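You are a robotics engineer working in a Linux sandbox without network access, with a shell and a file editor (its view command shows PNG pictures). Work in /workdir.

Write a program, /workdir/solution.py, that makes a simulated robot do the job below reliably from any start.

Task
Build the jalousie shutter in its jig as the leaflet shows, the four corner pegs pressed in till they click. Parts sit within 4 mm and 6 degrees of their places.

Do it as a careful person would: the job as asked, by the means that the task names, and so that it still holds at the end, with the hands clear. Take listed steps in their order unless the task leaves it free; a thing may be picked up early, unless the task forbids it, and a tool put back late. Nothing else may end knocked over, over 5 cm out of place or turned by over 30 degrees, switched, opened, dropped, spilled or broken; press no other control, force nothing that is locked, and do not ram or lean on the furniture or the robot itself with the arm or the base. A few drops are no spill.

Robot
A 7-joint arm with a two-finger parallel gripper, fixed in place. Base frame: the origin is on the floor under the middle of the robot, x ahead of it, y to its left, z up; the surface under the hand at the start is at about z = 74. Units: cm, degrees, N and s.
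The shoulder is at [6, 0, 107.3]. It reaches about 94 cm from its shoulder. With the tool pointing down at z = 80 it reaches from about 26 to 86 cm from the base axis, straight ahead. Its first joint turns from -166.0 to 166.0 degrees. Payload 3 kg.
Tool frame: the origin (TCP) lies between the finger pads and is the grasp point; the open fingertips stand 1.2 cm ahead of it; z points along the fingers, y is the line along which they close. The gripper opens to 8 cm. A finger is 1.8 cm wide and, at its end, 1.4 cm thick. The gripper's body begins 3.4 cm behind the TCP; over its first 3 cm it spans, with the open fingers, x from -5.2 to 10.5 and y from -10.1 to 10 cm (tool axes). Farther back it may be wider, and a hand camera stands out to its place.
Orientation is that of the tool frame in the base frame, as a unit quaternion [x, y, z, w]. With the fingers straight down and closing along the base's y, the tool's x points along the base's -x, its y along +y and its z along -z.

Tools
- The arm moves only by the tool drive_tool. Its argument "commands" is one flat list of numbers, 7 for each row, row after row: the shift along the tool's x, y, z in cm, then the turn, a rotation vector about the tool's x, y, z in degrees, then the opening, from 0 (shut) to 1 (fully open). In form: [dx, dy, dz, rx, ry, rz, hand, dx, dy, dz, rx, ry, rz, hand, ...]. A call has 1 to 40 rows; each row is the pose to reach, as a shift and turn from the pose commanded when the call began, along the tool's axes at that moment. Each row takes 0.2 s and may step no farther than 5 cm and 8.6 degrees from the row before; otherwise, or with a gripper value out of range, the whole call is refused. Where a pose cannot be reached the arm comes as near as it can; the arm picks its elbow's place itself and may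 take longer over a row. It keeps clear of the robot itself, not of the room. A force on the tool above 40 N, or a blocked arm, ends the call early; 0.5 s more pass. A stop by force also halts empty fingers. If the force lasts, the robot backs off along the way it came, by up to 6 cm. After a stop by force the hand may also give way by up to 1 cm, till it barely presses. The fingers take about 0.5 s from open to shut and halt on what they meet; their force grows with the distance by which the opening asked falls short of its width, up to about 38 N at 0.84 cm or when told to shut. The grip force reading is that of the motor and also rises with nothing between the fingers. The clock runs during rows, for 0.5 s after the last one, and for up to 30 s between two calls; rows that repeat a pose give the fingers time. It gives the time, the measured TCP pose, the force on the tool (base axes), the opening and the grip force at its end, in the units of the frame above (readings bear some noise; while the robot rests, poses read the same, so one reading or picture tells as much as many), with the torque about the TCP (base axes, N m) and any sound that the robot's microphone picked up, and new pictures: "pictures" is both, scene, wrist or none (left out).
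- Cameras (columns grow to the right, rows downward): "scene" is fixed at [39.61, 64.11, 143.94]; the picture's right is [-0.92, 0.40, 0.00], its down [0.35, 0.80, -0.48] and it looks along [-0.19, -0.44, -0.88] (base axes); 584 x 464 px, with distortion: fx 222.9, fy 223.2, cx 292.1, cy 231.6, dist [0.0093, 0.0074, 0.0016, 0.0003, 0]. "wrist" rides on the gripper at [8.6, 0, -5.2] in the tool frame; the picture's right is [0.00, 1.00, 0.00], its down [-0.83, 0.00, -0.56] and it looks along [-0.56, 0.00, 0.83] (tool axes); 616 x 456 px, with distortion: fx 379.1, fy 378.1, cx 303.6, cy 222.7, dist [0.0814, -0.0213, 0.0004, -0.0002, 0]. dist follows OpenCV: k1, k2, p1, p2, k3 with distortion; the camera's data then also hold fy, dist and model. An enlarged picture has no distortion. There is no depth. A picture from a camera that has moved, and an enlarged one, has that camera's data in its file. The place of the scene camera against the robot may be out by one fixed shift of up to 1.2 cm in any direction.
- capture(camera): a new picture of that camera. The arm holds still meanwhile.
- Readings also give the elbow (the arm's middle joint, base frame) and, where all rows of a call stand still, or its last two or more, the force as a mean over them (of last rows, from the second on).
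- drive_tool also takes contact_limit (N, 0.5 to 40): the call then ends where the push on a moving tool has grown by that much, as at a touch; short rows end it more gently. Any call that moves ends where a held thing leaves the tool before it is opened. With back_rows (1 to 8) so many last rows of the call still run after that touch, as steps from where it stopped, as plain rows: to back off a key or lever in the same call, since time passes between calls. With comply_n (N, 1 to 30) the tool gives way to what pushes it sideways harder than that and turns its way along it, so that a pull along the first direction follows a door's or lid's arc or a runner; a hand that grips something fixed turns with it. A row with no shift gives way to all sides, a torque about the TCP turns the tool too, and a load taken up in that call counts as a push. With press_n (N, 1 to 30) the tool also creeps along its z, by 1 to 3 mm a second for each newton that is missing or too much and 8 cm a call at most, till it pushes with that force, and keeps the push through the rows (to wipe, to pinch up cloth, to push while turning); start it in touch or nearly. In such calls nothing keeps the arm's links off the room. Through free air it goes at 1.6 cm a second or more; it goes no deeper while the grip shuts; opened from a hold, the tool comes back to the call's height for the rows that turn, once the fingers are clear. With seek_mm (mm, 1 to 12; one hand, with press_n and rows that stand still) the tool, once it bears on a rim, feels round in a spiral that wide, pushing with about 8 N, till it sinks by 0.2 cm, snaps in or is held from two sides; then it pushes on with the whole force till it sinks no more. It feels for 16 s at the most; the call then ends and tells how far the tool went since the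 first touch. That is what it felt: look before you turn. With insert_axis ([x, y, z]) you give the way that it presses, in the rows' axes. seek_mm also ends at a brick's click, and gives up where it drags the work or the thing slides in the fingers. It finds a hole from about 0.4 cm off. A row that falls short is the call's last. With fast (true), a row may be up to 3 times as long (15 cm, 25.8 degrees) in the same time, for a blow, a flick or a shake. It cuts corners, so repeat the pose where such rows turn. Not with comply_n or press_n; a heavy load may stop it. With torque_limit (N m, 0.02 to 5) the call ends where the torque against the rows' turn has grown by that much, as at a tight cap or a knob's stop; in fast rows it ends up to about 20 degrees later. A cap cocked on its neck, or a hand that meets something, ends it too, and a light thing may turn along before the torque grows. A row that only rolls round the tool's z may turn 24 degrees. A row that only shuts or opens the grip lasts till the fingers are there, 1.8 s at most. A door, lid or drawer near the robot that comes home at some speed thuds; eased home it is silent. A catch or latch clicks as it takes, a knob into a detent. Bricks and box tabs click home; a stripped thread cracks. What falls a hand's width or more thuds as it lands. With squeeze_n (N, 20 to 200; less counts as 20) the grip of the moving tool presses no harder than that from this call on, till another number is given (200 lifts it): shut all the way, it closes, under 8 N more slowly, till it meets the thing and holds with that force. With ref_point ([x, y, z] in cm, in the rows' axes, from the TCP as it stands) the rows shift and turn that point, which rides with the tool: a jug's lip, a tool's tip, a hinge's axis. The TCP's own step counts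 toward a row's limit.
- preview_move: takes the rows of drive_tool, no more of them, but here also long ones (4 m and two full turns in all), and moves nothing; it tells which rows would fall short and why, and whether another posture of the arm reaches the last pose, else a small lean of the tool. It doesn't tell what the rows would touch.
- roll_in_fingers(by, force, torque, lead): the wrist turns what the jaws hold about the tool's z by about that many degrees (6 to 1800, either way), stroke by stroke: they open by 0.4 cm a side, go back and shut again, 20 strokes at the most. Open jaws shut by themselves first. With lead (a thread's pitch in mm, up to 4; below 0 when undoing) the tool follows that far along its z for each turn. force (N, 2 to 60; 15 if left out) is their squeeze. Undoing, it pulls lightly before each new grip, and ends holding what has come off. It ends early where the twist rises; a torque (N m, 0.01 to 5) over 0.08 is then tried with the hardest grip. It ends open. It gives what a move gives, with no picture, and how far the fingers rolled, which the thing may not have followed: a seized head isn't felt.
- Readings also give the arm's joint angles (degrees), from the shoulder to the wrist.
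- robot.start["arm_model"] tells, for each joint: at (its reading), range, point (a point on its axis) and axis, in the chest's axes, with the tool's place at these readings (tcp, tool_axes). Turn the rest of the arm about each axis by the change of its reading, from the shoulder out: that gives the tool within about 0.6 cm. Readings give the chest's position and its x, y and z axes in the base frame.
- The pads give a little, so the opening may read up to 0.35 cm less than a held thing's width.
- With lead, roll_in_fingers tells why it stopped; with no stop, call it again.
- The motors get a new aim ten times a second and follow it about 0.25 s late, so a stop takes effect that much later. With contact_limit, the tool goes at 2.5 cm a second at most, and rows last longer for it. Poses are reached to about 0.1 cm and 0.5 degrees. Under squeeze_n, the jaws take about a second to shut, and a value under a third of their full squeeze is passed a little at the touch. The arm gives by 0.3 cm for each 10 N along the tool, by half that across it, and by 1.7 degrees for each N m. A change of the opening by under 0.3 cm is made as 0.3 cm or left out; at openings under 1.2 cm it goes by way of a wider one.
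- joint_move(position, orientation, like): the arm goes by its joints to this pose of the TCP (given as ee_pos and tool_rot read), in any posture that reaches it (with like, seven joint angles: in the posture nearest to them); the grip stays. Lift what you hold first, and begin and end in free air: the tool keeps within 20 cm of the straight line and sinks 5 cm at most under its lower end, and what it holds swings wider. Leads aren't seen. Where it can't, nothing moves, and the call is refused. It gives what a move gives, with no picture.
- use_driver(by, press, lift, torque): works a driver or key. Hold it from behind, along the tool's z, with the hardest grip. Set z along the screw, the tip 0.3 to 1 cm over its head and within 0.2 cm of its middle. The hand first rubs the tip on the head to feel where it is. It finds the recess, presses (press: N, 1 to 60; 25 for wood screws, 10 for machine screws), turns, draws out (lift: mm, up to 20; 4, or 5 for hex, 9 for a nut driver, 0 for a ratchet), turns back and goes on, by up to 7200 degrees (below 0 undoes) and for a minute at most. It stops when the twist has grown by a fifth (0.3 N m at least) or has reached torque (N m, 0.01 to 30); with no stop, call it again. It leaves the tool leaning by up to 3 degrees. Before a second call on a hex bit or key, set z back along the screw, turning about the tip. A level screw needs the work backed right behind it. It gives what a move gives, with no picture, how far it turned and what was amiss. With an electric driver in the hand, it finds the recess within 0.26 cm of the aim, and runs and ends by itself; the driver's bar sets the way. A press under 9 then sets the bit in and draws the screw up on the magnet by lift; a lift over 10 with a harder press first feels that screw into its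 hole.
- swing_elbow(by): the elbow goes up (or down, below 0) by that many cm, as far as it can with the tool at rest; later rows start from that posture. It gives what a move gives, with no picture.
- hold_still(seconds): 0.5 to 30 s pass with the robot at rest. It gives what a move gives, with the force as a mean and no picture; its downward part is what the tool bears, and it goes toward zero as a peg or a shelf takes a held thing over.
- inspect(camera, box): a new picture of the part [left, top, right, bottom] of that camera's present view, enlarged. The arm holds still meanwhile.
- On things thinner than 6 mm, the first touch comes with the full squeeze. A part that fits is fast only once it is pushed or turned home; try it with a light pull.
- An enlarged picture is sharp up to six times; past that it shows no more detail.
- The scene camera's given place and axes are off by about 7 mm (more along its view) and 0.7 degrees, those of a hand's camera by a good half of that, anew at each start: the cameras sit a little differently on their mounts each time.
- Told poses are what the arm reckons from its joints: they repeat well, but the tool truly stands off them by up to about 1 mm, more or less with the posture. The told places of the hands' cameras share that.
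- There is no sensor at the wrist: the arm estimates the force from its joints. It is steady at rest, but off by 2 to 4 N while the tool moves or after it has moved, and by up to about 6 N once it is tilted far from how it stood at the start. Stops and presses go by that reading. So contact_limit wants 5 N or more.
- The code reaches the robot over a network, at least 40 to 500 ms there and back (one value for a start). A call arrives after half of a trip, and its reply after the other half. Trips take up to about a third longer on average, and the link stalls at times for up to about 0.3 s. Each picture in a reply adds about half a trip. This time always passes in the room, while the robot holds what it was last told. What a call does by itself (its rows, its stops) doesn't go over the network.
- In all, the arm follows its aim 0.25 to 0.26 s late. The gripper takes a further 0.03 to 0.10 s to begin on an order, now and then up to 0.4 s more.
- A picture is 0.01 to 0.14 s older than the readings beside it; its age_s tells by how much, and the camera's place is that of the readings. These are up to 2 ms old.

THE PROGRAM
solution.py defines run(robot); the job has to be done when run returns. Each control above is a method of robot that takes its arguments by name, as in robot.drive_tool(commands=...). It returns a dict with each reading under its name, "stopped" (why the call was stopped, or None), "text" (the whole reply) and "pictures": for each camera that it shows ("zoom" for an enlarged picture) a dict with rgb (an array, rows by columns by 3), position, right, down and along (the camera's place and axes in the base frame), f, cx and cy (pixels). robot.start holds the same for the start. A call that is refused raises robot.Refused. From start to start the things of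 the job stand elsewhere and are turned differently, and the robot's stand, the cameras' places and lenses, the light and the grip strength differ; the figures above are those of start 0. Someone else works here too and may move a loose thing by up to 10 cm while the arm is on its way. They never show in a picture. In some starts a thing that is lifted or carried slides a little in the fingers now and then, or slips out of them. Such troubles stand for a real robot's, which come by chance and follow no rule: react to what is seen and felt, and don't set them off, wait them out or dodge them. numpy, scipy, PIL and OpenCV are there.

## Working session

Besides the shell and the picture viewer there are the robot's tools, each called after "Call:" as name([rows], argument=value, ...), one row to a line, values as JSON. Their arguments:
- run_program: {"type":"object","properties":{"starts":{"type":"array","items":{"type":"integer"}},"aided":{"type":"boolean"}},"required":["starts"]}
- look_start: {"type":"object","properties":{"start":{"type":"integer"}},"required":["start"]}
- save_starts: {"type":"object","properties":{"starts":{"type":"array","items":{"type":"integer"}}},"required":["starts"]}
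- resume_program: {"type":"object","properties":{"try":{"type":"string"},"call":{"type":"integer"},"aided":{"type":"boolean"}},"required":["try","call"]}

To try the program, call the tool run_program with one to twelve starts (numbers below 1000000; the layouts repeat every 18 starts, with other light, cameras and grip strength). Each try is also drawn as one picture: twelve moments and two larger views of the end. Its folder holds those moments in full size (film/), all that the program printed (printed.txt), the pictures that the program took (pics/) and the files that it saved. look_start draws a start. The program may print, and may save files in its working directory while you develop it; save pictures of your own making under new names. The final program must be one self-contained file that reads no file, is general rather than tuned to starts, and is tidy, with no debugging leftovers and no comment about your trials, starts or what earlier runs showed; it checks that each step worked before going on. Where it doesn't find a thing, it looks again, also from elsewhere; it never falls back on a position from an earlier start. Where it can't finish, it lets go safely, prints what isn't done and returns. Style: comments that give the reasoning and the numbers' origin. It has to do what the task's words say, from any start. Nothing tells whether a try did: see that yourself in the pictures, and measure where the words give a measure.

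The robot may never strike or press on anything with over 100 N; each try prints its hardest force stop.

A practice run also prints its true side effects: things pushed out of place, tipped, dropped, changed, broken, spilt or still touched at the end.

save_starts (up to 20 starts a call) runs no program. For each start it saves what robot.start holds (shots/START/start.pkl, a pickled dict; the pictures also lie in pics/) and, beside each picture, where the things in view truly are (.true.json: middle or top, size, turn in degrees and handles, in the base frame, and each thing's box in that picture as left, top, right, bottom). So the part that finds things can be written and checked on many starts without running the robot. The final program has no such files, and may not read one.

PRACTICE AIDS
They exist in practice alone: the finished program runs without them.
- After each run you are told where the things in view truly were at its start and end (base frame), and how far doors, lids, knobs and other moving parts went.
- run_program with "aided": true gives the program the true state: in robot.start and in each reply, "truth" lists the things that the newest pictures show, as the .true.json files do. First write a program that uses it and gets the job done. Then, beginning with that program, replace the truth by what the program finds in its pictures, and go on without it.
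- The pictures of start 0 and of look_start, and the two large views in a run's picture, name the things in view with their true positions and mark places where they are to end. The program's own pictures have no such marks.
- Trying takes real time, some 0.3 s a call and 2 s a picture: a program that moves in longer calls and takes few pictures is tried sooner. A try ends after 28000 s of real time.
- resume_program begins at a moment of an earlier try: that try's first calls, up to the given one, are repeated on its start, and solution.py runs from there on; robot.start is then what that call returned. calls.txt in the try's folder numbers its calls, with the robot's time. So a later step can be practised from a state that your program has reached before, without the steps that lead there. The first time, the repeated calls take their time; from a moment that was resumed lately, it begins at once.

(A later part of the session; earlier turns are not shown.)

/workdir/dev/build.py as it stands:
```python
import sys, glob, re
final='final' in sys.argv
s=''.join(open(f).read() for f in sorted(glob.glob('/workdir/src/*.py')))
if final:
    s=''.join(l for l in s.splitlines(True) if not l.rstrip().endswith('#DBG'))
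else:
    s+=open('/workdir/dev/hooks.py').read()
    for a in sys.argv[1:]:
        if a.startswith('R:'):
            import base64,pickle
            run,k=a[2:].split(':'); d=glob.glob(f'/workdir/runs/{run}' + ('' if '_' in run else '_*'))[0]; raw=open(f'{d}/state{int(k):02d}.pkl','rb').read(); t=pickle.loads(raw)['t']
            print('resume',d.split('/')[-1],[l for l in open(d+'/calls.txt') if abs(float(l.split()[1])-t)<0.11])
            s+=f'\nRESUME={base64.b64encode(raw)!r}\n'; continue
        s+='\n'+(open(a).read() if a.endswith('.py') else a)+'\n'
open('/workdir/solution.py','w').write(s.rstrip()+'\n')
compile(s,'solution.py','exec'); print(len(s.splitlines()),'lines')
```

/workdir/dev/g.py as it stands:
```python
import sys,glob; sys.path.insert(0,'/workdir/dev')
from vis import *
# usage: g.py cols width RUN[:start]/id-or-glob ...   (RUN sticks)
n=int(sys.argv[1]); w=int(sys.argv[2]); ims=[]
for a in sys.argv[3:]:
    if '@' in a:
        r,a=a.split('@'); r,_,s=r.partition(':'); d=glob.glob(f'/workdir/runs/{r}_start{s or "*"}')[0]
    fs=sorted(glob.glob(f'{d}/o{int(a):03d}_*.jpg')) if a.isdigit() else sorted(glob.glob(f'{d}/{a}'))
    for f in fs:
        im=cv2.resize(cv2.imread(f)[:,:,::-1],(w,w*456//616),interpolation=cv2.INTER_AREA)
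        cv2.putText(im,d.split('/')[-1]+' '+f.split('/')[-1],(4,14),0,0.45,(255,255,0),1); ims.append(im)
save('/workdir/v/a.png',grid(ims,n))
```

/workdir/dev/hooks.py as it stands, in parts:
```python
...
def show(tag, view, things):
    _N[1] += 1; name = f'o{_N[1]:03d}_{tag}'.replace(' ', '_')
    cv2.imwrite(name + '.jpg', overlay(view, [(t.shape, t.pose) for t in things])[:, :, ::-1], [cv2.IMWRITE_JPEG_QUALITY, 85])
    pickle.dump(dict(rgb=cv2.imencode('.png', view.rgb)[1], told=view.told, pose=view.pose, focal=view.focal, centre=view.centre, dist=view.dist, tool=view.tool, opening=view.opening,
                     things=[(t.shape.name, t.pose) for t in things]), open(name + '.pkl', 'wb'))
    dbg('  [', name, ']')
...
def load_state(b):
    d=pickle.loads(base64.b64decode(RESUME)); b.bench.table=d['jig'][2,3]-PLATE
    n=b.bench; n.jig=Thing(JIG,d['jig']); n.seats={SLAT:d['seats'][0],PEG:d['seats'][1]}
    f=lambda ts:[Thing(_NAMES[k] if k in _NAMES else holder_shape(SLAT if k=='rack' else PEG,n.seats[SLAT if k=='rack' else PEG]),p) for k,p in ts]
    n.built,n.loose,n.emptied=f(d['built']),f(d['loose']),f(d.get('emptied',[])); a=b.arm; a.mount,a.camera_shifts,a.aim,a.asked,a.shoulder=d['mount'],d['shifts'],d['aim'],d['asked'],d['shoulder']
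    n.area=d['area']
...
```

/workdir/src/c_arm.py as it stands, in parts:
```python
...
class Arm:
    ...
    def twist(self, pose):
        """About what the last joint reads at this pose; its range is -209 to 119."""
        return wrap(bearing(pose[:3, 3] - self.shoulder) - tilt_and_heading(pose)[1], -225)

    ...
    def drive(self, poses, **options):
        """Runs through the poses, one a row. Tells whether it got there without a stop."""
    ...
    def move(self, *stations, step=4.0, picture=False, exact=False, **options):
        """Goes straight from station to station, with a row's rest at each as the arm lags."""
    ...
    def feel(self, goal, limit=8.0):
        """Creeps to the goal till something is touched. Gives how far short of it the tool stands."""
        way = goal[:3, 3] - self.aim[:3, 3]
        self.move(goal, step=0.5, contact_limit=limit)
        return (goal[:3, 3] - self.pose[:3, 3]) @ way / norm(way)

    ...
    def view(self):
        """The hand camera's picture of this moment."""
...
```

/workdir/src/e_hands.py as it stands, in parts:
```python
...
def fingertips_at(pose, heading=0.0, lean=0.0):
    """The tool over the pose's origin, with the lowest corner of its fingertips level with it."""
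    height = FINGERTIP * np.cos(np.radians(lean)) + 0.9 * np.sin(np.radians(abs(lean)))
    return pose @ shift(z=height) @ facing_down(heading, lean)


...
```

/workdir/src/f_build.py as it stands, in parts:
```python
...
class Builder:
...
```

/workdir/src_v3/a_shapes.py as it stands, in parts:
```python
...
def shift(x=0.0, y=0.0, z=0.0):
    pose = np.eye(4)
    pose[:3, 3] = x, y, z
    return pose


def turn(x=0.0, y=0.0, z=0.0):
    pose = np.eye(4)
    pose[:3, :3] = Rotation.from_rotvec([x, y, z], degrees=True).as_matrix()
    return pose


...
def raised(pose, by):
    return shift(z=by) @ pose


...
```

Call:
run_program(starts=[1,4])

```text
start 1: the program ran to its end; ended at 955 s after 294 calls; force stops 5, the hardest at 40 N; side effects: none; picture: runs/026_start1/film.png
truly, at the start (base frame, cm): short blue rail middle [49.0, 21.2, 75.9], turned 35.0 degrees; slotted blue stile middle [22.7, 68.3, 75.9], turned 51.0 degrees; dark blue cover strip middle [16.5, 80.7, 74.5], turned 45.0 degrees; short blue rail middle [58.6, 27.2, 75.9], turned 40.0 degrees; slotted blue stile middle [16.7, 72.4, 75.9], turned 46.0 degrees; dark blue cover strip middle [5.9, 83.8, 74.5], turned 52.0 degrees; white slat middle [65.2, 38.8, 76.7], turned -45.0 degrees; white slat middle [66.9, 37.1, 76.7], turned -45.0 degrees; white slat middle [68.6, 35.4, 76.7], turned -45.0 degrees; white slat middle [70.3, 33.7, 76.7], turned -45.0 degrees; white slat middle [72.0, 32.0, 76.7], turned -45.0 degrees; white slat middle [73.7, 30.3, 76.7], turned -45.0 degrees; white slat middle [75.4, 28.6, 76.7], turned -45.0 degrees; white slat middle [77.1, 26.9, 76.7], turned -45.0 degrees; white slat middle [78.8, 25.2, 76.7], turned -45.0 degrees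; corner peg middle [22.8, 53.6, 77.3], turned -52.0 degrees
truly, at the end (base frame, cm): short blue rail middle [51.9, 44.4, 76.8], turned -45.0 degrees; slotted blue stile middle [35.0, 49.2, 76.8], turned -45.0 degrees; dark blue cover strip middle [16.5, 80.7, 74.5], turned 45.0 degrees; short blue rail middle [30.2, 66.1, 76.8], turned 135.0 degrees; slotted blue stile middle [47.1, 61.3, 76.8], turned -45.0 degrees; dark blue cover strip middle [5.9, 83.8, 74.5], turned 52.0 degrees; white slat middle [48.9, 34.4, 74.3], turned -111.0 degrees; white slat middle [73.7, 30.3, 76.7], turned -45.0 degrees; white slat middle [75.4, 28.6, 76.7], turned -45.0 degrees; white slat middle [77.1, 26.9, 76.7], turned -45.0 degrees; white slat middle [78.8, 25.2, 76.7], turned -45.0 degrees; corner peg middle [22.8, 53.6, 77.3], turned -52.0 degrees; corner peg middle [25.3, 50.5, 77.3], turned -52.0 degrees; corner peg middle [27.8, 47.3, 77.3], turned -52.0 degrees; corner peg middle [30.2, 44.2, 77.3], turned -52.0 degrees; peg stand middle [26.5, 48.9, 75.3], turned -52.0 degrees
-0.05  1.23  0.04] [-3.3, -2.7, 5.9] [-0.01, 0.08, 0.03]
slid [-0.12  0.02 -0.   -0.   -5.81  0.23] 0.77 0.99
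down False [0.12 0.06 0.96 0.11 1.34 0.18] [-0.2, -4.2, 6.4] [0.06, -0.02, -0.1]
Looking again, as it was dropped on purpose.
MISHAP t 605.7 pic 107 at [   4.28   -2.66   12.42 -110.02]
drag slat [   4.78   -5.88    1.7  -179.77] [0. 2. 0.] 6.601858086563172 True
Looking again, as the fingers could not get at the slat.
MISHAP t 622.2 pic 108 at [ 4.75 -3.85  3.96  0.05]
hunt slat 0.95 [  -0.79    1.5     2.35   62.49  -91.77 -106.17]
stand up slat 270 [ 18.4  -9.2  -1.  180. ]
Looking again, as the slat had fallen over and had to be turned.
MISHAP t 693.1 pic 118 at [19.78 -9.14  7.37  0.05]
drag slat [18.33 -2.73  1.71 90.68] [2. 0. 0.] 6.704243879507868 True
Looking again, as the fingers could not get at the slat.
MISHAP t 710.0 pic 119 at [ 20.32  -2.69   4.77 -89.49]
hunt slat 0.96 [20.33 -9.14 -0.65 69.09 68.9  69.34]
stand up slat 270 [ 18.4  -9.2  -1.  180. ]
Looking again, as the slat had fallen over and had to be turned.
MISHAP t 776.5 pic 129 at [19.71 -9.21  7.29  0.31]
drag slat [18.36 -2.02  1.71 90.46] [2. 0. 0.] 6.718916409295667 True
Looking again, as the fingers could not get at the slat.
MISHAP t 793.6 pic 130 at [ 20.37  -1.96   4.28 -89.85]
hunt slat 0.97 [ 20.4   -9.07  -0.63  69.04 -68.44 -70.13]
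stand up slat 270 [ 18.4  -9.2  -1.  180. ]
Looking again, as the slat had fallen over and had to be turned.
MISHAP t 859.4 pic 140 at [19.7  -9.18  7.33 -0.05]
drag slat [18.32 -0.88  1.71 90.43] [2. 0. 0.] 6.704365821930174 True
Looking again, as the fingers could not get at the slat.
MISHAP t 877.6 pic 141 at [ 20.22  -0.79   6.23 -89.64]
drag slat [ -1.06  -6.03   1.7  179.84] [0.52 1.93 0.  ] 6.5968446514247345 True
Looking again, as the fingers could not get at the slat.
MISHAP t 895.3 pic 142 at [-0.52 -4.09  3.92 -0.05]
drag slat [  5.94  -6.75   1.7  179.94] [-1.75  3.03  0.  ] 6.452971896622609 True
Looking again, as the fingers could not get at the slat.
MISHAP t 915.6 pic 143 at [ 4.25 -3.64  5.29 -0.31]
hunt slat 0.59 [  -1.44   -5.91    1.98 -169.11   -0.4     1.66]
drag slat [-1.44 -5.91  1.98  0.38] [0.52 1.93 0.  ] 6.595981757116962 True
Looking again, as the fingers could not get at the slat.
MISHAP t 950.0 pic 148 at [-0.91 -4.35  6.42  0.56]
Giving up, as the tries for the slats are used up.
last [0.98, 0.97, 0.96, 1.0]
Not done: 9 slat(s) not fitted; 2 cover strip(s) not fitted; 4 peg(s) not fitted.
end 954.9 100

start 4: the program ran to its end; ended at 793 s after 237 calls; force stops 0; side effects: none; picture: runs/026_start4/film.png
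truly, at the start (base frame, cm): short blue rail middle [50.9, -22.5, 75.9], turned 1.0 degrees; slotted blue stile middle [69.9, 33.4, 75.9], turned -1.0 degrees; dark blue cover strip middle [64.0, 45.7, 74.5], turned -2.0 degrees; short blue rail middle [57.3, -21.6, 75.9], turned -4.0 degrees; slotted blue stile middle [67.3, 40.1, 75.9], turned 0.0 degrees; dark blue cover strip middle [69.9, 56.4, 74.5], turned -16.0 degrees; white slat middle [69.2, -13.5, 76.7], turned -84.0 degrees; white slat middle [69.5, -15.9, 76.7], turned -84.0 degrees; white slat middle [69.7, -18.3, 76.7], turned -84.0 degrees; white slat middle [69.9, -20.7, 76.7], turned -84.0 degrees; white slat middle [70.2, -23.1, 76.7], turned -84.0 degrees; white slat middle [70.4, -25.5, 76.7], turned -84.0 degrees; white slat middle [70.6, -27.9, 76.7], turned -84.0 degrees; white slat middle [70.9, -30.3, 76.7], turned -84.0 degrees; white slat middle [71.1, -32.6, 76.7], turned -84.0 degrees; corner peg middle [49.2, 14.3, 77.3], turned -81.0 degrees
truly, at the end (base frame, cm): short blue rail middle [68.0, -5.3, 76.8], turned -90.0 degrees; slotted blue stile middle [59.4, 10.0, 76.8], turned -90.0 degrees; dark blue cover strip middle [64.0, 45.7, 74.5], turned -2.0 degrees; short blue rail middle [68.0, 25.3, 76.8], turned 90.0 degrees; slotted blue stile middle [76.6, 9.9, 76.8], turned -90.0 degrees; dark blue cover strip middle [69.9, 56.4, 74.5], turned -16.0 degrees; white slat middle [58.9, 30.3, 74.3], turned -90.0 degrees; white slat middle [69.5, -15.9, 76.7], turned -84.0 degrees; white slat middle [69.7, -18.3, 76.7], turned -84.0 degrees; white slat middle [69.9, -20.7, 76.7], turned -84.0 degrees; white slat middle [70.2, -23.1, 76.7], turned -84.0 degrees; white slat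 middle [70.4, -25.5, 76.7], turned -84.0 degrees; white slat middle [70.6, -27.9, 76.7], turned -84.0 degrees; white slat middle [70.9, -30.3, 76.7], turned -84.0 degrees; white slat middle [71.1, -32.6, 76.7], turned -84.0 degrees; corner peg middle [49.2, 14.3, 77.3], turned -81.0 degrees
0.94   -0.2     1.86   -0.05    0.67 -164.73]
Looking again, as it was dropped on purpose.
MISHAP t 229.8 pic 39 at [-20.68  -0.02  12.32 -89.85]
Looking again, as the stile is no longer where it was.
MISHAP t 281.2 pic 50 at [-30.11  -0.78   7.04  90.33]
Looking again, as it was dropped on purpose.
MISHAP t 341.4 pic 62 at [   4.36   -2.69   12.7  -109.97]
hunt slat 0.93 [  4.36   0.24   2.18 -75.3  -52.77  32.44]
stand up slat 270 [-18.4  -9.2  -1.    0. ]
Looking again, as the slat had fallen over and had to be turned.
MISHAP t 411.1 pic 72 at [-19.7   -9.21   7.37  -0.09]
drag slat [-18.35  -1.5    1.7   89.51] [-2.  0.  0.] 6.708793538657679 True
Looking again, as the fingers could not get at the slat.
MISHAP t 428.2 pic 73 at [-20.39  -1.46   4.04 -90.47]
Looking again, as the slat is no longer where it was.
MISHAP t 436.9 pic 75 at [-18.68 -12.42   7.04 -90.47]
hunt slat 0.98 [-20.37  -9.22  -0.67 -69.6   68.99 -69.42]
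Looking again, as a slat slipped out of the fingers.
MISHAP t 475.2 pic 82 at [-20.56 -14.19   9.06 -89.55]
hunt slat 0.97 [-20.72  -9.29  -0.66  72.2  -65.48 -64.76]
stand up slat 90 [-18.4  -9.2  -1.    0. ]
Looking again, as the slat had fallen over and had to be turned.
MISHAP t 543.1 pic 92 at [-19.74  -9.19   7.32  -0.09]
drag slat [-18.4   -3.53   1.69 -90.62] [-1.93  0.52  0.  ] 6.693673879283568 True
Looking again, as the fingers could not get at the slat.
MISHAP t 560.1 pic 93 at [-20.37  -2.91   3.56 -90.47]
hunt slat 0.98 [-20.32  -9.16  -0.63 -68.78  68.51 -69.66]
stand up slat 90 [-18.4  -9.2  -1.    0. ]
Looking again, as the slat had fallen over and had to be turned.
MISHAP t 628.1 pic 103 at [-19.72  -9.16   7.32   0.15]
hunt slat 0.98 [-20.32  -9.14  -0.67  69.62 -69.76 -68.67]
stand up slat 90 [-18.4  -9.2  -1.    0. ]
Looking again, as the slat had fallen over and had to be turned.
MISHAP t 700.4 pic 113 at [-19.73  -9.12   7.38   0.07]
drag slat [-18.35  -2.67   1.69 -90.61] [-2.  0.  0.] 6.700809572125932 True
Looking again, as the fingers could not get at the slat.
MISHAP t 718.2 pic 114 at [-20.49  -2.67   3.87 -90.36]
hunt slat 0.99 [-20.35  -9.17  -0.69  68.56  68.57  69.75]
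stand up slat 270 [-18.4  -9.2  -1.    0. ]
Looking again, as the slat had fallen over and had to be turned.
MISHAP t 788.4 pic 124 at [-19.64  -9.15   7.32  -0.17]
Giving up, as the tries for the slats are used up.
last [1.0, 0.79, 0.98, 0.97]
Not done: 9 slat(s) not fitted; 2 cover strip(s) not fitted; 4 peg(s) not fitted.
end 793.3 70
```

```bash
cd /workdir && head -c 2500 runs/026_start1/printed.txt; echo ......; head -c 900 runs/026_start4/printed.txt; grep -n "above 40\|40 N\|blocked" runs/026_start1/log.txt | cut -c1-250 | head; ls runs/026_start*/*pushed.jpg
```

```text
Looking again, as it was dropped on purpose.
MISHAP t 65.2 pic 6 at [  -1.12   -4.4    10.99 -159.73]
Looking again, as the rail is no longer where it was.
MISHAP t 79.2 pic 8 at [ 1.76  2.47  7.04 12.93]
Looking again, as the rail is no longer where it was.
MISHAP t 92.3 pic 10 at [ 1.77  2.39  7.02 12.82]
hunt rail 0.96 [  -0.82    1.63    1.82    0.03    0.29 -167.13]
Looking again, as a rail slipped out of the fingers.
MISHAP t 129.3 pic 17 at [ -2.47  -0.61  10.26 -26.47]
hunt rail 0.95 [ -3.56  -0.35   1.97   1.19  -0.94 167.34]
Looking again, as it was dropped on purpose.
MISHAP t 240.1 pic 42 at [-20.62   0.07  12.38 -89.44]
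hunt stile 0.91 [-25.92  -0.15   0.46 -67.64 -70.61  71.25]
stand up stile 90 [-24.04  -0.07  -1.     2.37]
Looking again, as the stile had fallen over and had to be turned.
MISHAP t 288.4 pic 48 at [-20.84   0.1    4.24   2.52]
hunt stile 0.84 [-24.94  -0.06   0.45 -68.34 -70.08  70.38]
stand up stile 90 [-23.05  -0.01  -1.     1.36]
Looking again, as the stile had fallen over and had to be turned.
MISHAP t 333.0 pic 54 at [-19.94   0.12   4.46   0.46]
hunt stile 0.83 [-24.27   0.02   0.44  69.8  -68.45 -68.48]
plan stile 18.2 grasp [ 0.   1.3 -0. ] lean (array([-90.,   0.,   0.]), np.float64(180.0)) [np.float64(3.8), 0.25]
stand up stile 270 [ 22. -18.  -1.  90.]
Looking again, as the stile had fallen over and had to be turned.
MISHAP t 412.6 pic 64 at [ 21.9  -13.32   4.18 -90.1 ]
hunt stile 0.97 [  22.06  -19.21    0.45   -2.3   127.25 -125.07]
stand up stile 90 [ 21.99 -17.28  -1.    92.15]
Looking again, as the stile had fallen over and had to be turned.
MISHAP t 447.7 pic 70 at [ 21.92 -13.05   4.21 -88.  ]
hunt stile 0.97 [ 21.97 -18.69   0.45  91.     0.09   0.27]
stand up stile 270 [ 21.96 -16.76  -1.    90.23]
Looking again, as the stile had fallen over and had to be turned.
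MISHAP t 483.1 pic 76 at [ 22.02 -13.13   4.24 -89.74]
down False [-0.01  0.05  0.97 -0.05  2.83  0.09] [-1.5, -1.2, 0.7] [0.03, -0.06, 0.12]
down False [ 0.05  0.06  0.93 -0.05  1.23  0.04] [-3.3, -2.7, 5.9] [-0.01, 0.08, 0.03]
slid [-0.12  0.02 -0.   -0.   -5.81  0.23] 0.77 0.99
down False [0.12 0.06 0.96 0.11 1.34 0.18] [-0.2, -4.2, 6.4] [0.06, -0.02, -0.1]
Looking again, as it was dropped on purpose.
MISHAP t 605.7 pic 107 at [   4.28   -2.66   12.42 -110.02]
drag slat [   4.78   -5.88    1.7  -179.77] [0. 2. 0.] 6.601858086563172 True
Looking again, as the fingers could not get at the slat.
MISHAP t 622.2 pic 108 at [ 4.75 -3.85  3.96  0.05]......
Looking again, as it was dropped on purpose.
MISHAP t 68.2 pic 6 at [  -1.2    -4.16   11.09 -160.11]
Looking again, as the rail is no longer where it was.
MISHAP t 81.0 pic 8 at [ 1.63  0.75  7.03 15.19]
Looking again, as the rail is no longer where it was.
MISHAP t 93.3 pic 10 at [ 1.64  0.68  7.06 14.94]
Looking again, as the rail is no longer where it was.
MISHAP t 105.7 pic 12 at [ 1.64  0.82  7.03 15.1 ]
Looking again, as the rail is no longer where it was.
MISHAP t 118.1 pic 14 at [ 1.69  0.73  7.06 15.19]
hunt rail 0.94 [  -0.94   -0.2     1.86   -0.05    0.67 -164.73]
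Looking again, as it was dropped on purpose.
MISHAP t 229.8 pic 39 at [-20.68  -0.02  12.32 -89.85]
Looking again, as the stile is no longer where it was.
MISHAP t 281.2 pic 50 at [-30.11  -0.78   7.04  90.33]
Looking again, as it was dropped on purpose.
MISHAP t 341.4 pic 62 at [   4.36   -2.69   12.7  -109.97]
hu304:  t=409.1 [46.02 29.27 75.32] miss [-0.09 -0.05 -1.43 -0.12 -0.04 -0.07] F [-0.4, -0.5, 1.2] op 0.0 0.1 j [ 53  30 -13 134  23  17 -25] {'press_n': 7.0, 'insert_axis': [0.0016622006917426128, 0.0010770100124163592, 0.9999980385672229]} stopped in
306:  t=410.9 [47.16 30.31 75.27] miss [ 0.02  0.07  0.01 -0.01  0.25 -0.04] F [-1.2, -0.9, -0.2] op 0.0 0.2 j [ 53  32 -14 132  23  18 -25] {'contact_limit': 10}  ['stops so far: 1, the hardest at 40 N']
307:  t=412.6 [47.08 30.36 79.18] miss [-0.01 -0.04 -0.08 -0.01  0.18 -0.03] F [-1.4, -0.7, -0.3] op 0.0 0.0 j [ 56  26 -17 134  19  22 -22] {}  ['stops so far: 1, the hardest at 40 N']
309:  t=416.0 [ 41.37  24.56 110.07] miss [ 0.03  0.02  0.02 -0.03 -0.02  0.01] F [-0.5, 0.0, 0.1] op 8.02 0.1 j [ 60  -6 -22 118  -5  92  -6] {'pictures': 'wrist'}  ['stops so far: 1, the hardest at 40 N']
310:  t=417.1 [ 41.37  24.57 110.07] miss [ 0.04  0.    0.02 -0.04  0.03  0.02] F [-0.7, 0.1, 0.0] op 8.02 0.1 j [ 59  -6 -22 118  -5  92  -6] {'swing': 1}  ['out of reach, approached as far as the arm can: row 1', 'stops so far: 1, the hardest at 40
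314:  t=421.3 [ 41.9   25.86 104.18] miss [0.   0.   0.04 0.11 0.11 0.01] F [-0.1, 0.1, 0.0] op 8.02 0.1 j [ 57  -8 -28 130  16  74  43] {'pictures': 'wrist'}  ['stops so far: 1, the hardest at 40 N']
315:  t=422.4 [ 41.89  25.87 104.18] miss [0.02 0.01 0.03 0.   0.09 0.01] F [-0.1, 0.1, 0.0] op 8.02 0.2 j [ 57  -8 -28 130  16  74  43] {'swing': 1}  ['out of reach, approached as far as the arm can: row 1', 'stops so far: 1, the hardest at 40 N']
317:  t=424.6 [38.51 30.32 98.42] miss [-0.03  0.04 -0.04 -0.23 -0.15  0.12] F [-0.8, -0.2, 0.0] op 8.02 0.1 j [ 57 -11 -17 145  10  46  84] {'pictures': 'wrist'}  ['stops so far: 1, the hardest at 40 N']
318:  t=429.0 [37.79 21.82 98.5 ] miss [ 0.01 -0.01  0.06 -0.16 -0.07 -0.06] F [-0.1, 0.5, -0.7] op 8.02 0.1 j [ 61 -17 -26 148 -10  59   3] {'pictures': 'wrist'}  ['stops so far: 1, the hardest at 40 N']
319:  t=430.0 [37.78 21.81 98.5 ] miss [ 0.02 -0.01  0.03 -0.03  0.03 -0.01] F [-0.1, 0.4, -0.6] op 8.02 0.1 j [ 61 -17 -26 148 -10  59   3] {'swing': 1}  ['out of reach, approached as far as the arm can: row 1', 'stops so far: 1, the hardest at 40 N
runs/026_start1/o048_pushed.jpg
runs/026_start1/o054_pushed.jpg
runs/026_start1/o064_pushed.jpg
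runs/026_start1/o070_pushed.jpg
runs/026_start1/o076_pushed.jpg
runs/026_start1/o118_pushed.jpg
runs/026_start1/o129_pushed.jpg
runs/026_start1/o140_pushed.jpg
runs/026_start4/o072_pushed.jpg
runs/026_start4/o092_pushed.jpg
runs/026_start4/o103_pushed.jpg
runs/026_start4/o113_pushed.jpg
runs/026_start4/o124_pushed.jpg
```

```bash
cd /workdir && grep -E "press_n" -B2 -A0 runs/026_start1/log.txt | sed 's/insert_axis[^}]*//; s/j \[[^]]*\]//' | cut -c1-330 | head -40; python3 dev/g.py 3 640 026:1@7 8 48 54 64 108 118 026:4@72 73
```

```text
  t=277.6 [24.28 71.9  79.78] miss [0.05 0.01 0.06 0.2  0.15 0.04] F [-0.7, 0.6, 0.0] op 0.0 17.9  {}  
  t=279.8 [24.28 71.9  78.03] miss [0.05 0.01 0.31 0.2  0.15 0.04] F [-0.5, -0.5, 0.0] op 0.0 17.8  {'contact_limit': 6.0} stopped in row 7: the force on the tool changed by as much as was asked; the commanded pose now lies on the row's line, as far along as the tool got ["stopped in row 7: the force on the tool changed by as mu
  t=285.2 [26.25 70.14 75.23] miss [ 0.17  0.04 -1.53 -0.16  0.17  0.04] F [-2.7, -2.9, 9.3] op 0.0 17.8  {'press_n': 7.0, '}  
--
  t=322.3 [25.01 71.17 79.66] miss [ 0.01 -0.05 -0.06 -0.03 -0.12  0.03] F [0.2, 0.0, -0.6] op 0.0 17.7  {}  
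  t=324.5 [25.03 71.26 78.02] miss [ 0.06  0.03  0.3  -0.03 -0.12  0.03] F [0.3, -0.6, 0.1] op 0.0 18.1  {'contact_limit': 6.0} stopped in row 7: the force on the tool changed by as much as was asked; the commanded pose now lies on the row's line, as far along as the tool got ["stopped in row 7: the force on the tool changed by 
  t=329.9 [26.87 69.47 75.45] miss [ 0.27  0.02 -1.31  0.71 -0.42 -0.43] F [-3.5, 2.1, 5.7] op 0.0 18.1  {'press_n': 7.0, '}  
--
  t=401.6 [44.16 27.34 79.68] miss [ 0.    0.01 -0.03 -0.06  0.11 -0.07] F [-0.6, -0.6, -0.4] op 0.0 18.0  {}  
  t=403.6 [44.22 27.41 78.03] miss [ 0.1  -0.    0.32 -0.06  0.11 -0.07] F [-0.6, -0.9, -0.5] op 0.0 18.0  {'contact_limit': 6.0} stopped in row 7: the force on the tool changed by as much as was asked; the commanded pose now lies on the row's line, as far along as the tool got ["stopped in row 7: the force on the tool changed b
  t=409.1 [46.02 29.27 75.32] miss [-0.09 -0.05 -1.43 -0.12 -0.04 -0.07] F [-0.4, -0.5, 1.2] op 0.0 0.1  {'press_n': 7.0, '} stopped in row 24: the force on the tool passed its limit at 40 N (the readings are from after the stop); the commanded pose is now the measured one ['stops so far: 1, the hardest at 40 N', 'stopped in row
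--
  t=436.7 [44.69 27.77 79.72] miss [-0.06  0.07  0.02 -0.06  0.09  0.  ] F [0.3, 0.4, -0.5] op 0.0 16.1  {}  ['stops so far: 1, the hardest at 40 N']
  t=438.7 [44.7 27.8 78. ] miss [-0.03  0.05  0.3  -0.06  0.09 -0.15] F [-0.2, -0.2, 0.8] op 0.0 16.1  {'contact_limit': 6.0} stopped in row 7: the force on the tool changed by as much as was asked; the commanded pose now lies on the row's line, as far along as the tool got ['stops so far: 1, the hardest at 40 N', "stopped in ro
  t=444.3 [46.55 29.85 75.23] miss [-0.04  0.02 -1.52 -0.02 -0.01 -0.15] F [-2.0, -0.6, 3.2] op 0.0 0.0  {'press_n': 7.0, '} stopped in row 24: the force on the tool passed its limit at 40 N (the readings are from after the stop); the commanded pose is now the measured one ['stops so far: 2, the hardest at 40 N', 'stopped in row
--
  t=472.9 [45.03 28.19 79.72] miss [-0.04  0.03  0.02 -0.32  0.11 -0.08] F [-0.5, 0.3, -1.4] op 0.0 18.2  {}  ['stops so far: 3, the hardest at 40 N']
  t=474.8 [45.04 28.26 78.01] miss [ 0.02 -0.02  0.31  0.24 -0.03 -0.08] F [-1.9, 0.3, 0.4] op 0.0 17.7  {'contact_limit': 6.0} stopped in row 7: the force on the tool changed by as much as was asked; the commanded pose now lies on the row's line, as far along as the tool got ['stops so far: 3, the hardest at 40 N', "stopped in 
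  t=479.9 [46.89 30.05 75.21] miss [-0.18  0.05 -1.54  0.24 -0.03  0.03] F [-0.6, -1.0, -0.4] op 0.0 0.0  {'press_n': 7.0, '} stopped in row 23: the force on the tool passed its limit at 40 N (the readings are from after the stop); the commanded pose is now the measured one ['stops so far: 4, the hardest at 40 N', 'stopped in ro
--
  [ o094_hover ]
down False [-0.01  0.05  0.97 -0.05  2.83  0.09] [-1.5, -1.2, 0.7] [0.03, -0.06, 0.12]
  t=564.4 [47.06 61.38 78.96] miss [-0.    0.06  0.01  0.15  0.35 -0.16] F [-3.3, -2.7, 5.9] op 2.77 22.8  {'press_n': 8, '}  ['stops so far: 5, the hardest at 40 N']
--
  [ o096_hover ]
down False [ 0.05  0.06  0.93 -0.05  1.23  0.04] [-3.3, -2.7, 5.9] [-0.01, 0.08, 0.03]
  t=569.2 [47.09 61.34 78.95] miss [-0.07  0.05 -0.01 -0.03 -0.27 -0.05] F [-0.2, -4.2, 6.4] op 2.77 23.1  {'press_n': 8, '}  ['stops so far: 5, the hardest at 40 N']
--
  t=616.1 [40.19 47.76 81.47] miss [ 0.05  0.   -0.04 -0.1   0.03 -0.03] F [-0.4, -0.5, -0.2] op 0.0 18.2  {}  ['stops so far: 5, the hardest at 40 N']
  t=618.1 [40.24 47.74 79.52] miss [-0.    0.02  0.01 -0.1   0.03 -0.03] F [-0.6, -0.3, -0.7] op 0.0 18.3  {'contact_limit': 6.0}  ['stops so far: 5, the hardest at 40 N']
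  t=620.8 [41.66 49.23 76.14] miss [ 0.04  0.07 -3.38 -0.07  0.02 -0.02] F [-1.6, -0.9, 3.2] op 0.0 18.0  {'press_n': 8.0, '}  ['stops so far: 5, the hardest at 40 N']
--
  t=680.5 [51.36 32.03 75.27] miss [-0.02 -0.   -0.04  0.05  0.11 -0.1 ] F [-0.2, 0.2, 0.0] op 0.0 15.6  {'contact_limit': 6.0}  ['stops so far: 5, the hardest at 40 N']
  t=681.8 [50.88 32.43 75.37] miss [-0.1  -0.06  0.06  0.01  0.01 -0.1 ] F [2.5, -3.2, 0.2] op 0.0 16.0  {'contact_limit': 6.0}  ['stops so far: 5, the hardest at 40 N']
  t=689.8 [48.14 35.19 78.23] miss [ 2.66 -0.03 -0.13  0.05  0.11 -0.1 ] F [4.7, -4.0, -3.6] op 0.0 15.5  {'press_n': 7.0, '}  ['stops so far: 5, the hardest at 40 N']
--
  t=704.0 [52.11 40.44 81.6 ] miss [ 0.1   0.01  0.09  0.03 -0.12 -0.17] F [-1.5, 1.0, 0.3] op 0.0 18.5  {}  ['stops so far: 5, the hardest at 40 N']
  t=706.0 [52.11 40.39 79.91] miss [ 0.07  0.04  0.4   0.03 -0.12 -0.17] F [-1.1, -0.1, 0.1] op 0.0 18.5  {'contact_limit': 6.0} stopped in row 6: the force on the tool changed by as much as was asked; the commanded pose now lies on the row's line, as far along as the tool got ['stops so far: 5, the hardest at 40 N', "stopped in
  t=708.6 [53.54 38.99 76.71] miss [ 0.03  0.   -3.2   0.   -0.    0.  ] F [-0.7, 0.2, -1.9] op 0.0 18.0  {'press_n': 8.0, '}  ['stops so far: 5, the hardest at 40 N']
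--
```

View /workdir/v/a.png

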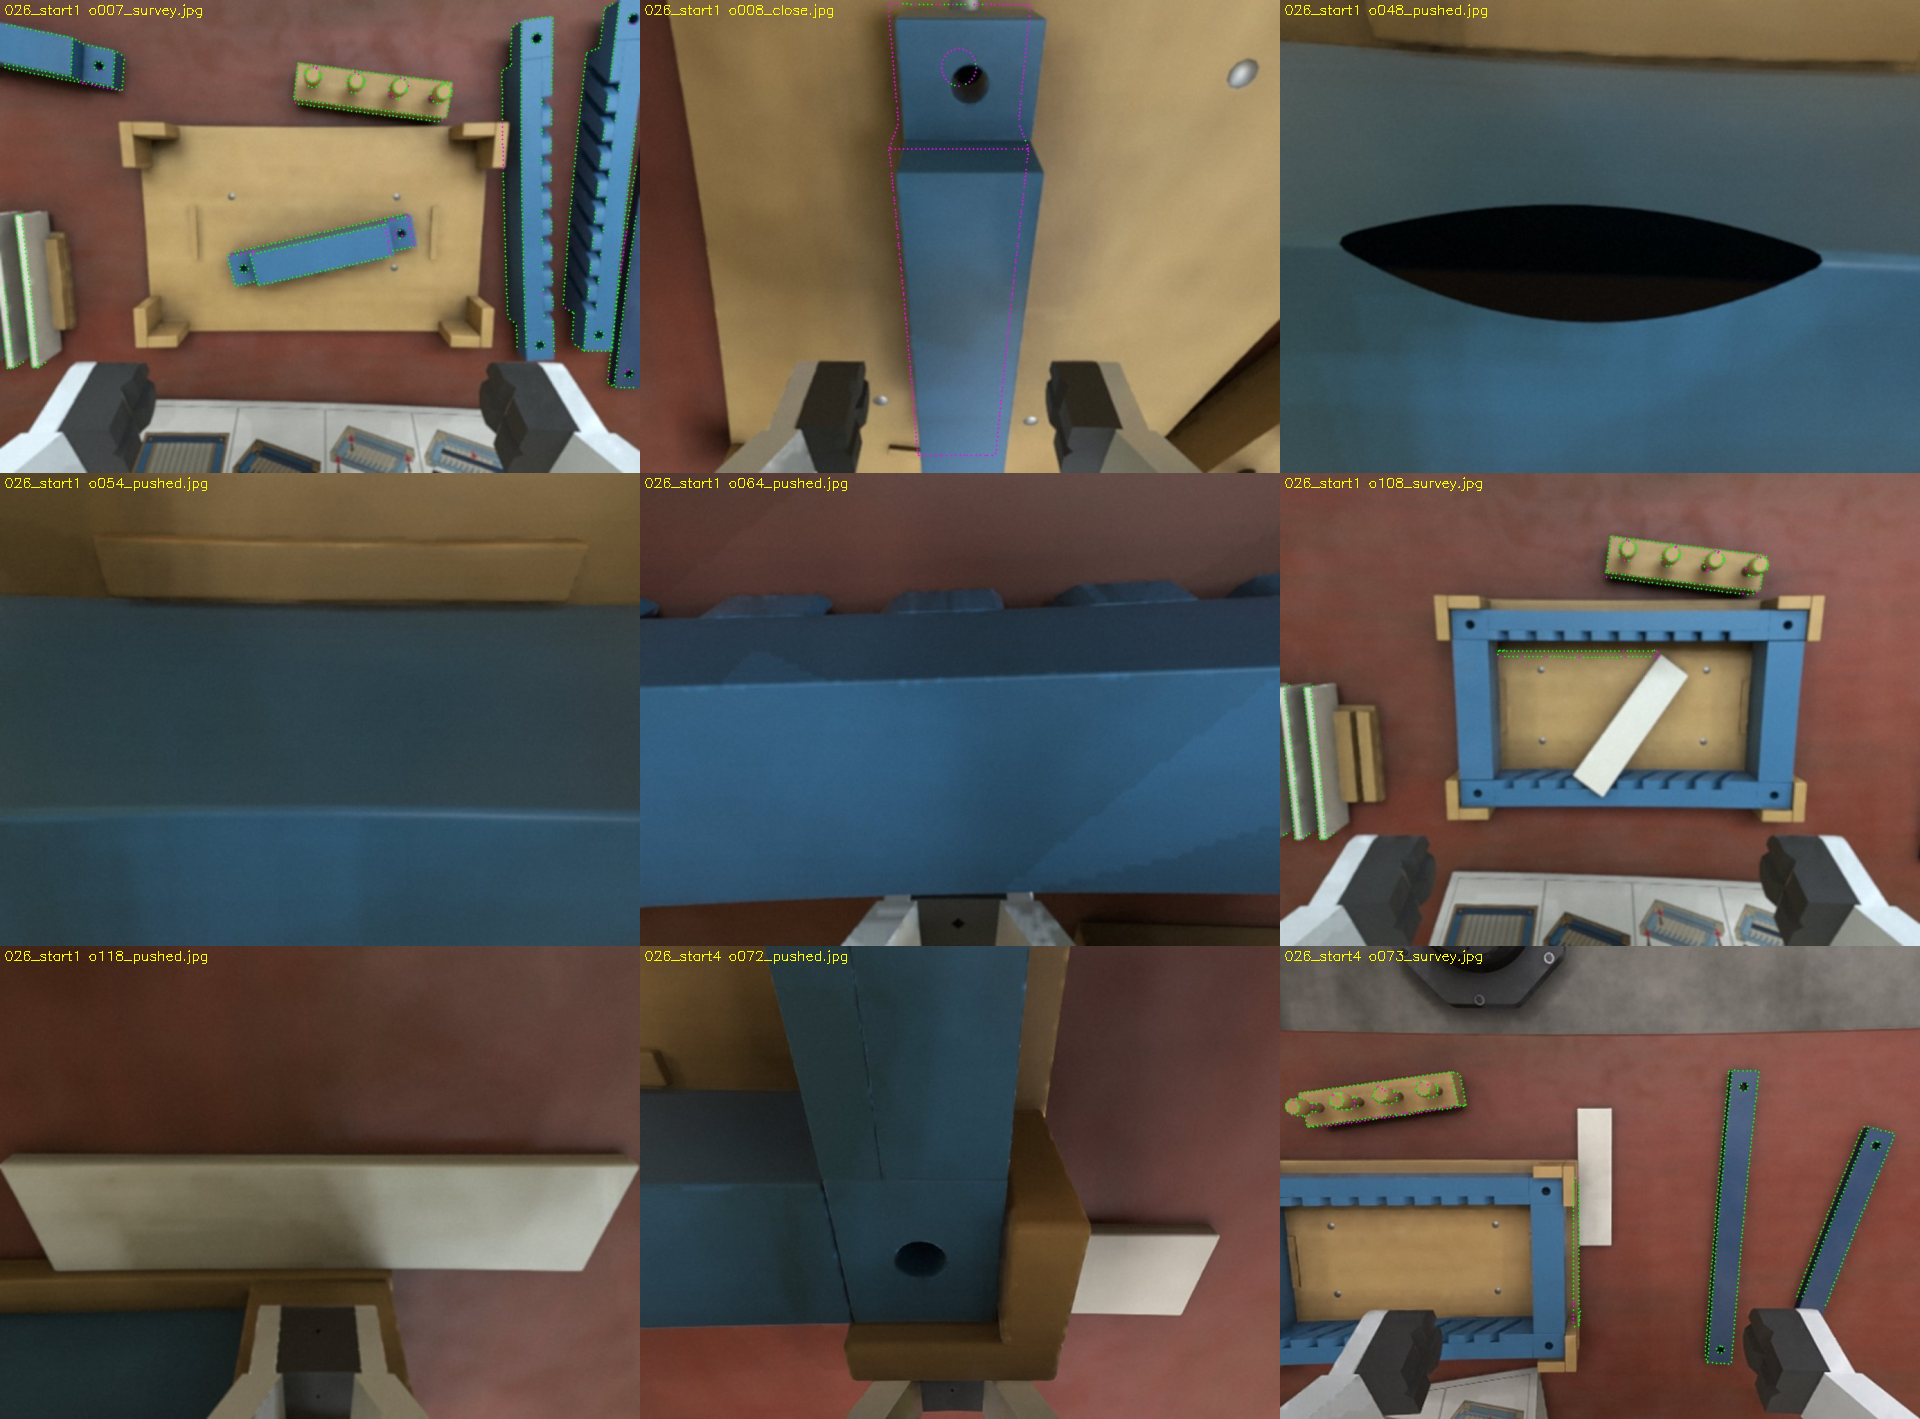

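```bash
cd /workdir
awk '($2>398 && $2<405)||($2>672&&$2<690)' runs/026_start1/calls.txt; ls runs/026_start1/state*; cat > dev/x1.py <<'E'
def run(robot):
    b=Builder(robot); load_state(b); arm=b.arm; arm.aim=arm.pose; arm.asked=0.0; jig=b.bench.jig.pose
    site=jig@shift(22,-18,-1)@turn(z=90); h,w=2.8,3.8; d=0.5
    def at(a,down=0,head=90):
        a=np.radians(a); r=h-down
        return fingertips_at(site@shift(r*np.sin(a)-d*np.cos(a)+1.4,0,r*np.cos(a)+d*np.sin(a)),head)
    head=min((90,-90),key=lambda k:abs(arm.twist(at(0,0,k))+30))
    arm.move(raised(at(0,0,head),2),exact=True,picture=True); show('x',arm.view(),[])
    print(arm.feel(at(0,0.3,head),6))
    R=site[:3,:3]
    for a in (0,5,10,15,20,27,35,45,55,65):
        arm.drive([at(a,0.27*min(1,max(0,(45-a)/25)),head)]*3,pictures='wrist')
        print(a,(inv(site)@arm.pose)[:3,3],np.array(arm.reply['force'])@R); show('x',arm.view(),[])
E
python3 dev/build.py R:026_start1:6 dev/x1.py
```

```text
116 401.6 s drive_tool
117 403.6 s drive_tool
205 672.5 s drive_tool
206 678.5 s drive_tool
207 680.5 s drive_tool
208 681.8 s drive_tool
209 689.8 s drive_tool
210 689.9 s capture
runs/026_start1/state00.pkl
runs/026_start1/state01.pkl
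runs/026_start1/state02.pkl
runs/026_start1/state03.pkl
runs/026_start1/state04.pkl
runs/026_start1/state05.pkl
runs/026_start1/state06.pkl
runs/026_start1/state07.pkl
runs/026_start1/state08.pkl
runs/026_start1/state09.pkl
runs/026_start1/state10.pkl
runs/026_start1/state11.pkl
runs/026_start1/state12.pkl
runs/026_start1/state13.pkl
runs/026_start1/state14.pkl
runs/026_start1/state15.pkl
runs/026_start1/state16.pkl
runs/026_start1/state17.pkl
runs/026_start1/state18.pkl
runs/026_start1/state19.pkl
runs/026_start1/state20.pkl
runs/026_start1/state21.pkl
runs/026_start1/state22.pkl
runs/026_start1/state23.pkl
runs/026_start1/state24.pkl
resume 026_start1 ['64 219.8 s drive_tool\n']
1855 lines
```

Call:
resume_program(try="026_start1", call=116)

```text
start 1: the program ran to its end; ended at 422 s after 12 calls; force stops 0; side effects: none; picture: runs/027_start1/film.png
truly, at the start (base frame, cm): short blue rail middle [49.0, 21.2, 75.9], turned 35.0 degrees; slotted blue stile middle [22.7, 68.3, 75.9], turned 51.0 degrees; dark blue cover strip middle [16.5, 80.7, 74.5], turned 45.0 degrees; short blue rail middle [58.6, 27.2, 75.9], turned 40.0 degrees; slotted blue stile middle [16.7, 72.4, 75.9], turned 46.0 degrees; dark blue cover strip middle [5.9, 83.8, 74.5], turned 52.0 degrees; white slat middle [65.2, 38.8, 76.7], turned -45.0 degrees; white slat middle [66.9, 37.1, 76.7], turned -45.0 degrees; white slat middle [68.6, 35.4, 76.7], turned -45.0 degrees; white slat middle [70.3, 33.7, 76.7], turned -45.0 degrees; white slat middle [72.0, 32.0, 76.7], turned -45.0 degrees; white slat middle [73.7, 30.3, 76.7], turned -45.0 degrees; white slat middle [75.4, 28.6, 76.7], turned -45.0 degrees; white slat middle [77.1, 26.9, 76.7], turned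 -45.0 degrees; white slat middle [78.8, 25.2, 76.7], turned -45.0 degrees; corner peg middle [22.8, 53.6, 77.3], turned -52.0 degrees
truly, at the end (base frame, cm): short blue rail middle [51.9, 44.4, 76.8], turned -45.0 degrees; slotted blue stile middle [42.8, 25.7, 75.9], turned 135.0 degrees; dark blue cover strip middle [16.5, 80.7, 74.5], turned 45.0 degrees; short blue rail middle [30.2, 66.0, 76.8], turned 135.0 degrees; slotted blue stile middle [16.5, 72.6, 75.9], turned 47.0 degrees; dark blue cover strip middle [5.9, 83.8, 74.5], turned 52.0 degrees; white slat middle [65.2, 38.8, 76.7], turned -45.0 degrees; white slat middle [66.9, 37.1, 76.7], turned -45.0 degrees; white slat middle [68.6, 35.4, 76.7], turned -45.0 degrees; white slat middle [70.3, 33.7, 76.7], turned -45.0 degrees; white slat middle [72.0, 32.0, 76.7], turned -45.0 degrees; white slat middle [73.7, 30.3, 76.7], turned -45.0 degrees; white slat middle [75.4, 28.6, 76.7], turned -45.0 degrees; white slat middle [77.1, 26.9, 76.7], turned -45.0 degrees; white slat middle [78.8, 25.2, 76.7], turned -45.0 degrees; corner peg middle [22.8, 53.6, 77.3], turned -52.0 degrees
0.307110122406379
0 [0.91 0.03 4.  ] [-2.4  0.   7.5]
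5 [1.13 0.05 4.03] [-2.97  1.56 12.4 ]
10 [1.57 0.03 4.03] [-1.13  1.99 17.9 ]
15 [1.64 0.03 4.02] [-0.98  3.68 21.5 ]
20 [2.   0.03 3.96] [ 4.53  1.42 25.1 ]
27 [2.25 0.03 3.87] [ 6.72  2.06 25.  ]
35 [ 1.81 -0.07  2.43] [-0.07  0.49 -0.7 ]
45 [ 3.01 -0.    3.6 ] [-1.2  -0.49 -1.  ]
55 [3.4  0.03 3.23] [-0.78  0.64 -0.5 ]
65 [3.74 0.02 2.89] [-1.27  0.43  0.6 ]
```

```bash
cd /workdir && python3 dev/g.py 4 480 027@1 2 3 4 5 6 7 8 9 10 11; cut -c1-300 runs/027_start1/log.txt | grep "t="
```

```text
  t=406.4 [44.46 27.63 80.06] miss [0.02 0.   0.06 0.16 0.04 0.05] F [0.2, 0.1, -0.4] op 0.0 17.7 j [  40   19   -3  142    4   19 -102] {'pictures': 'wrist'}  
  t=408.7 [44.44 27.63 78.01] miss [ 0.03 -0.01  0.31  0.16  0.04  0.05] F [-0.2, -0.9, 1.1] op 0.0 18.0 j [  39   23   -3  141    4   17 -102] {'contact_limit': 6} stopped in row 8: the force on the tool changed by as much as was asked; the commanded pose now lies on the row's line, as far along as
  t=409.9 [44.46 27.65 78.  ] miss [0.04 0.01 0.27 0.31 0.11 0.05] F [-1.7, -1.7, 7.5] op 0.0 18.0 j [  39   23   -3  141    4   17 -102] {'pictures': 'wrist'}  
  t=411.3 [44.6  27.81 78.03] miss [ 0.05  0.    0.26 -0.05  0.13  0.05] F [-3.2, -1.0, 12.4] op 0.0 18.2 j [  39   23   -2  140    4   16 -102] {'pictures': 'wrist'}  
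  t=412.7 [44.93 28.11 78.03] miss [ 0.03  0.23  0.25 -0.16  0.18  0.05] F [-2.2, 0.6, 17.9] op 0.0 18.2 j [  39   23   -2  140    4   17 -102] {'pictures': 'wrist'}  
  t=414.1 [44.98 28.16 78.02] miss [ 0.03  0.07  0.24  0.12 -0.06 -0.05] F [-3.3, 1.9, 21.5] op 0.0 17.9 j [  39   24   -3  139    4   17 -102] {'pictures': 'wrist'}  
  t=415.5 [45.23 28.41 77.96] miss [ 0.03  0.2   0.21 -0.35  0.01 -0.05] F [2.2, 4.2, 25.1] op 0.0 18.1 j [  39   24   -3  139    4   17 -102] {'pictures': 'wrist'}  
  t=416.9 [45.41 28.59 77.87] miss [ 0.03  0.11  0.12  0.12 -0.06 -0.05] F [3.3, 6.2, 25.0] op 0.0 18.2 j [  39   24   -3  138    3   18 -101] {'pictures': 'wrist'}  
  t=418.2 [45.17 28.21 76.43] miss [-0.07 -0.71 -1.27  0.73 -0.07 -0.05] F [-0.4, 0.3, -0.7] op 0.0 18.3 j [  39   26   -2  138    4   16 -102] {'pictures': 'wrist'}  
  t=419.6 [45.97 29.11 77.6 ] miss [-0.   -0.01  0.06  0.04  0.34  0.41] F [-0.5, -1.2, -1.0] op 0.0 17.7 j [  38   25   -2  137    4   18 -102] {'pictures': 'wrist'}  
  t=421.0 [46.22 29.41 77.23] miss [ 0.03 -0.    0.01 -0.14 -0.08 -0.16] F [-1.0, -0.1, -0.5] op 0.0 17.9 j [  39   26   -2  136    3   18 -101] {'pictures': 'wrist'}  
  t=422.4 [46.47 29.64 76.89] miss [ 0.02  0.02  0.05  0.04  0.34 -0.05] F [-1.2, -0.6, 0.6] op 0.0 17.8 j [  38   27   -2  135    4   18 -102] {'pictures': 'wrist'}  
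```

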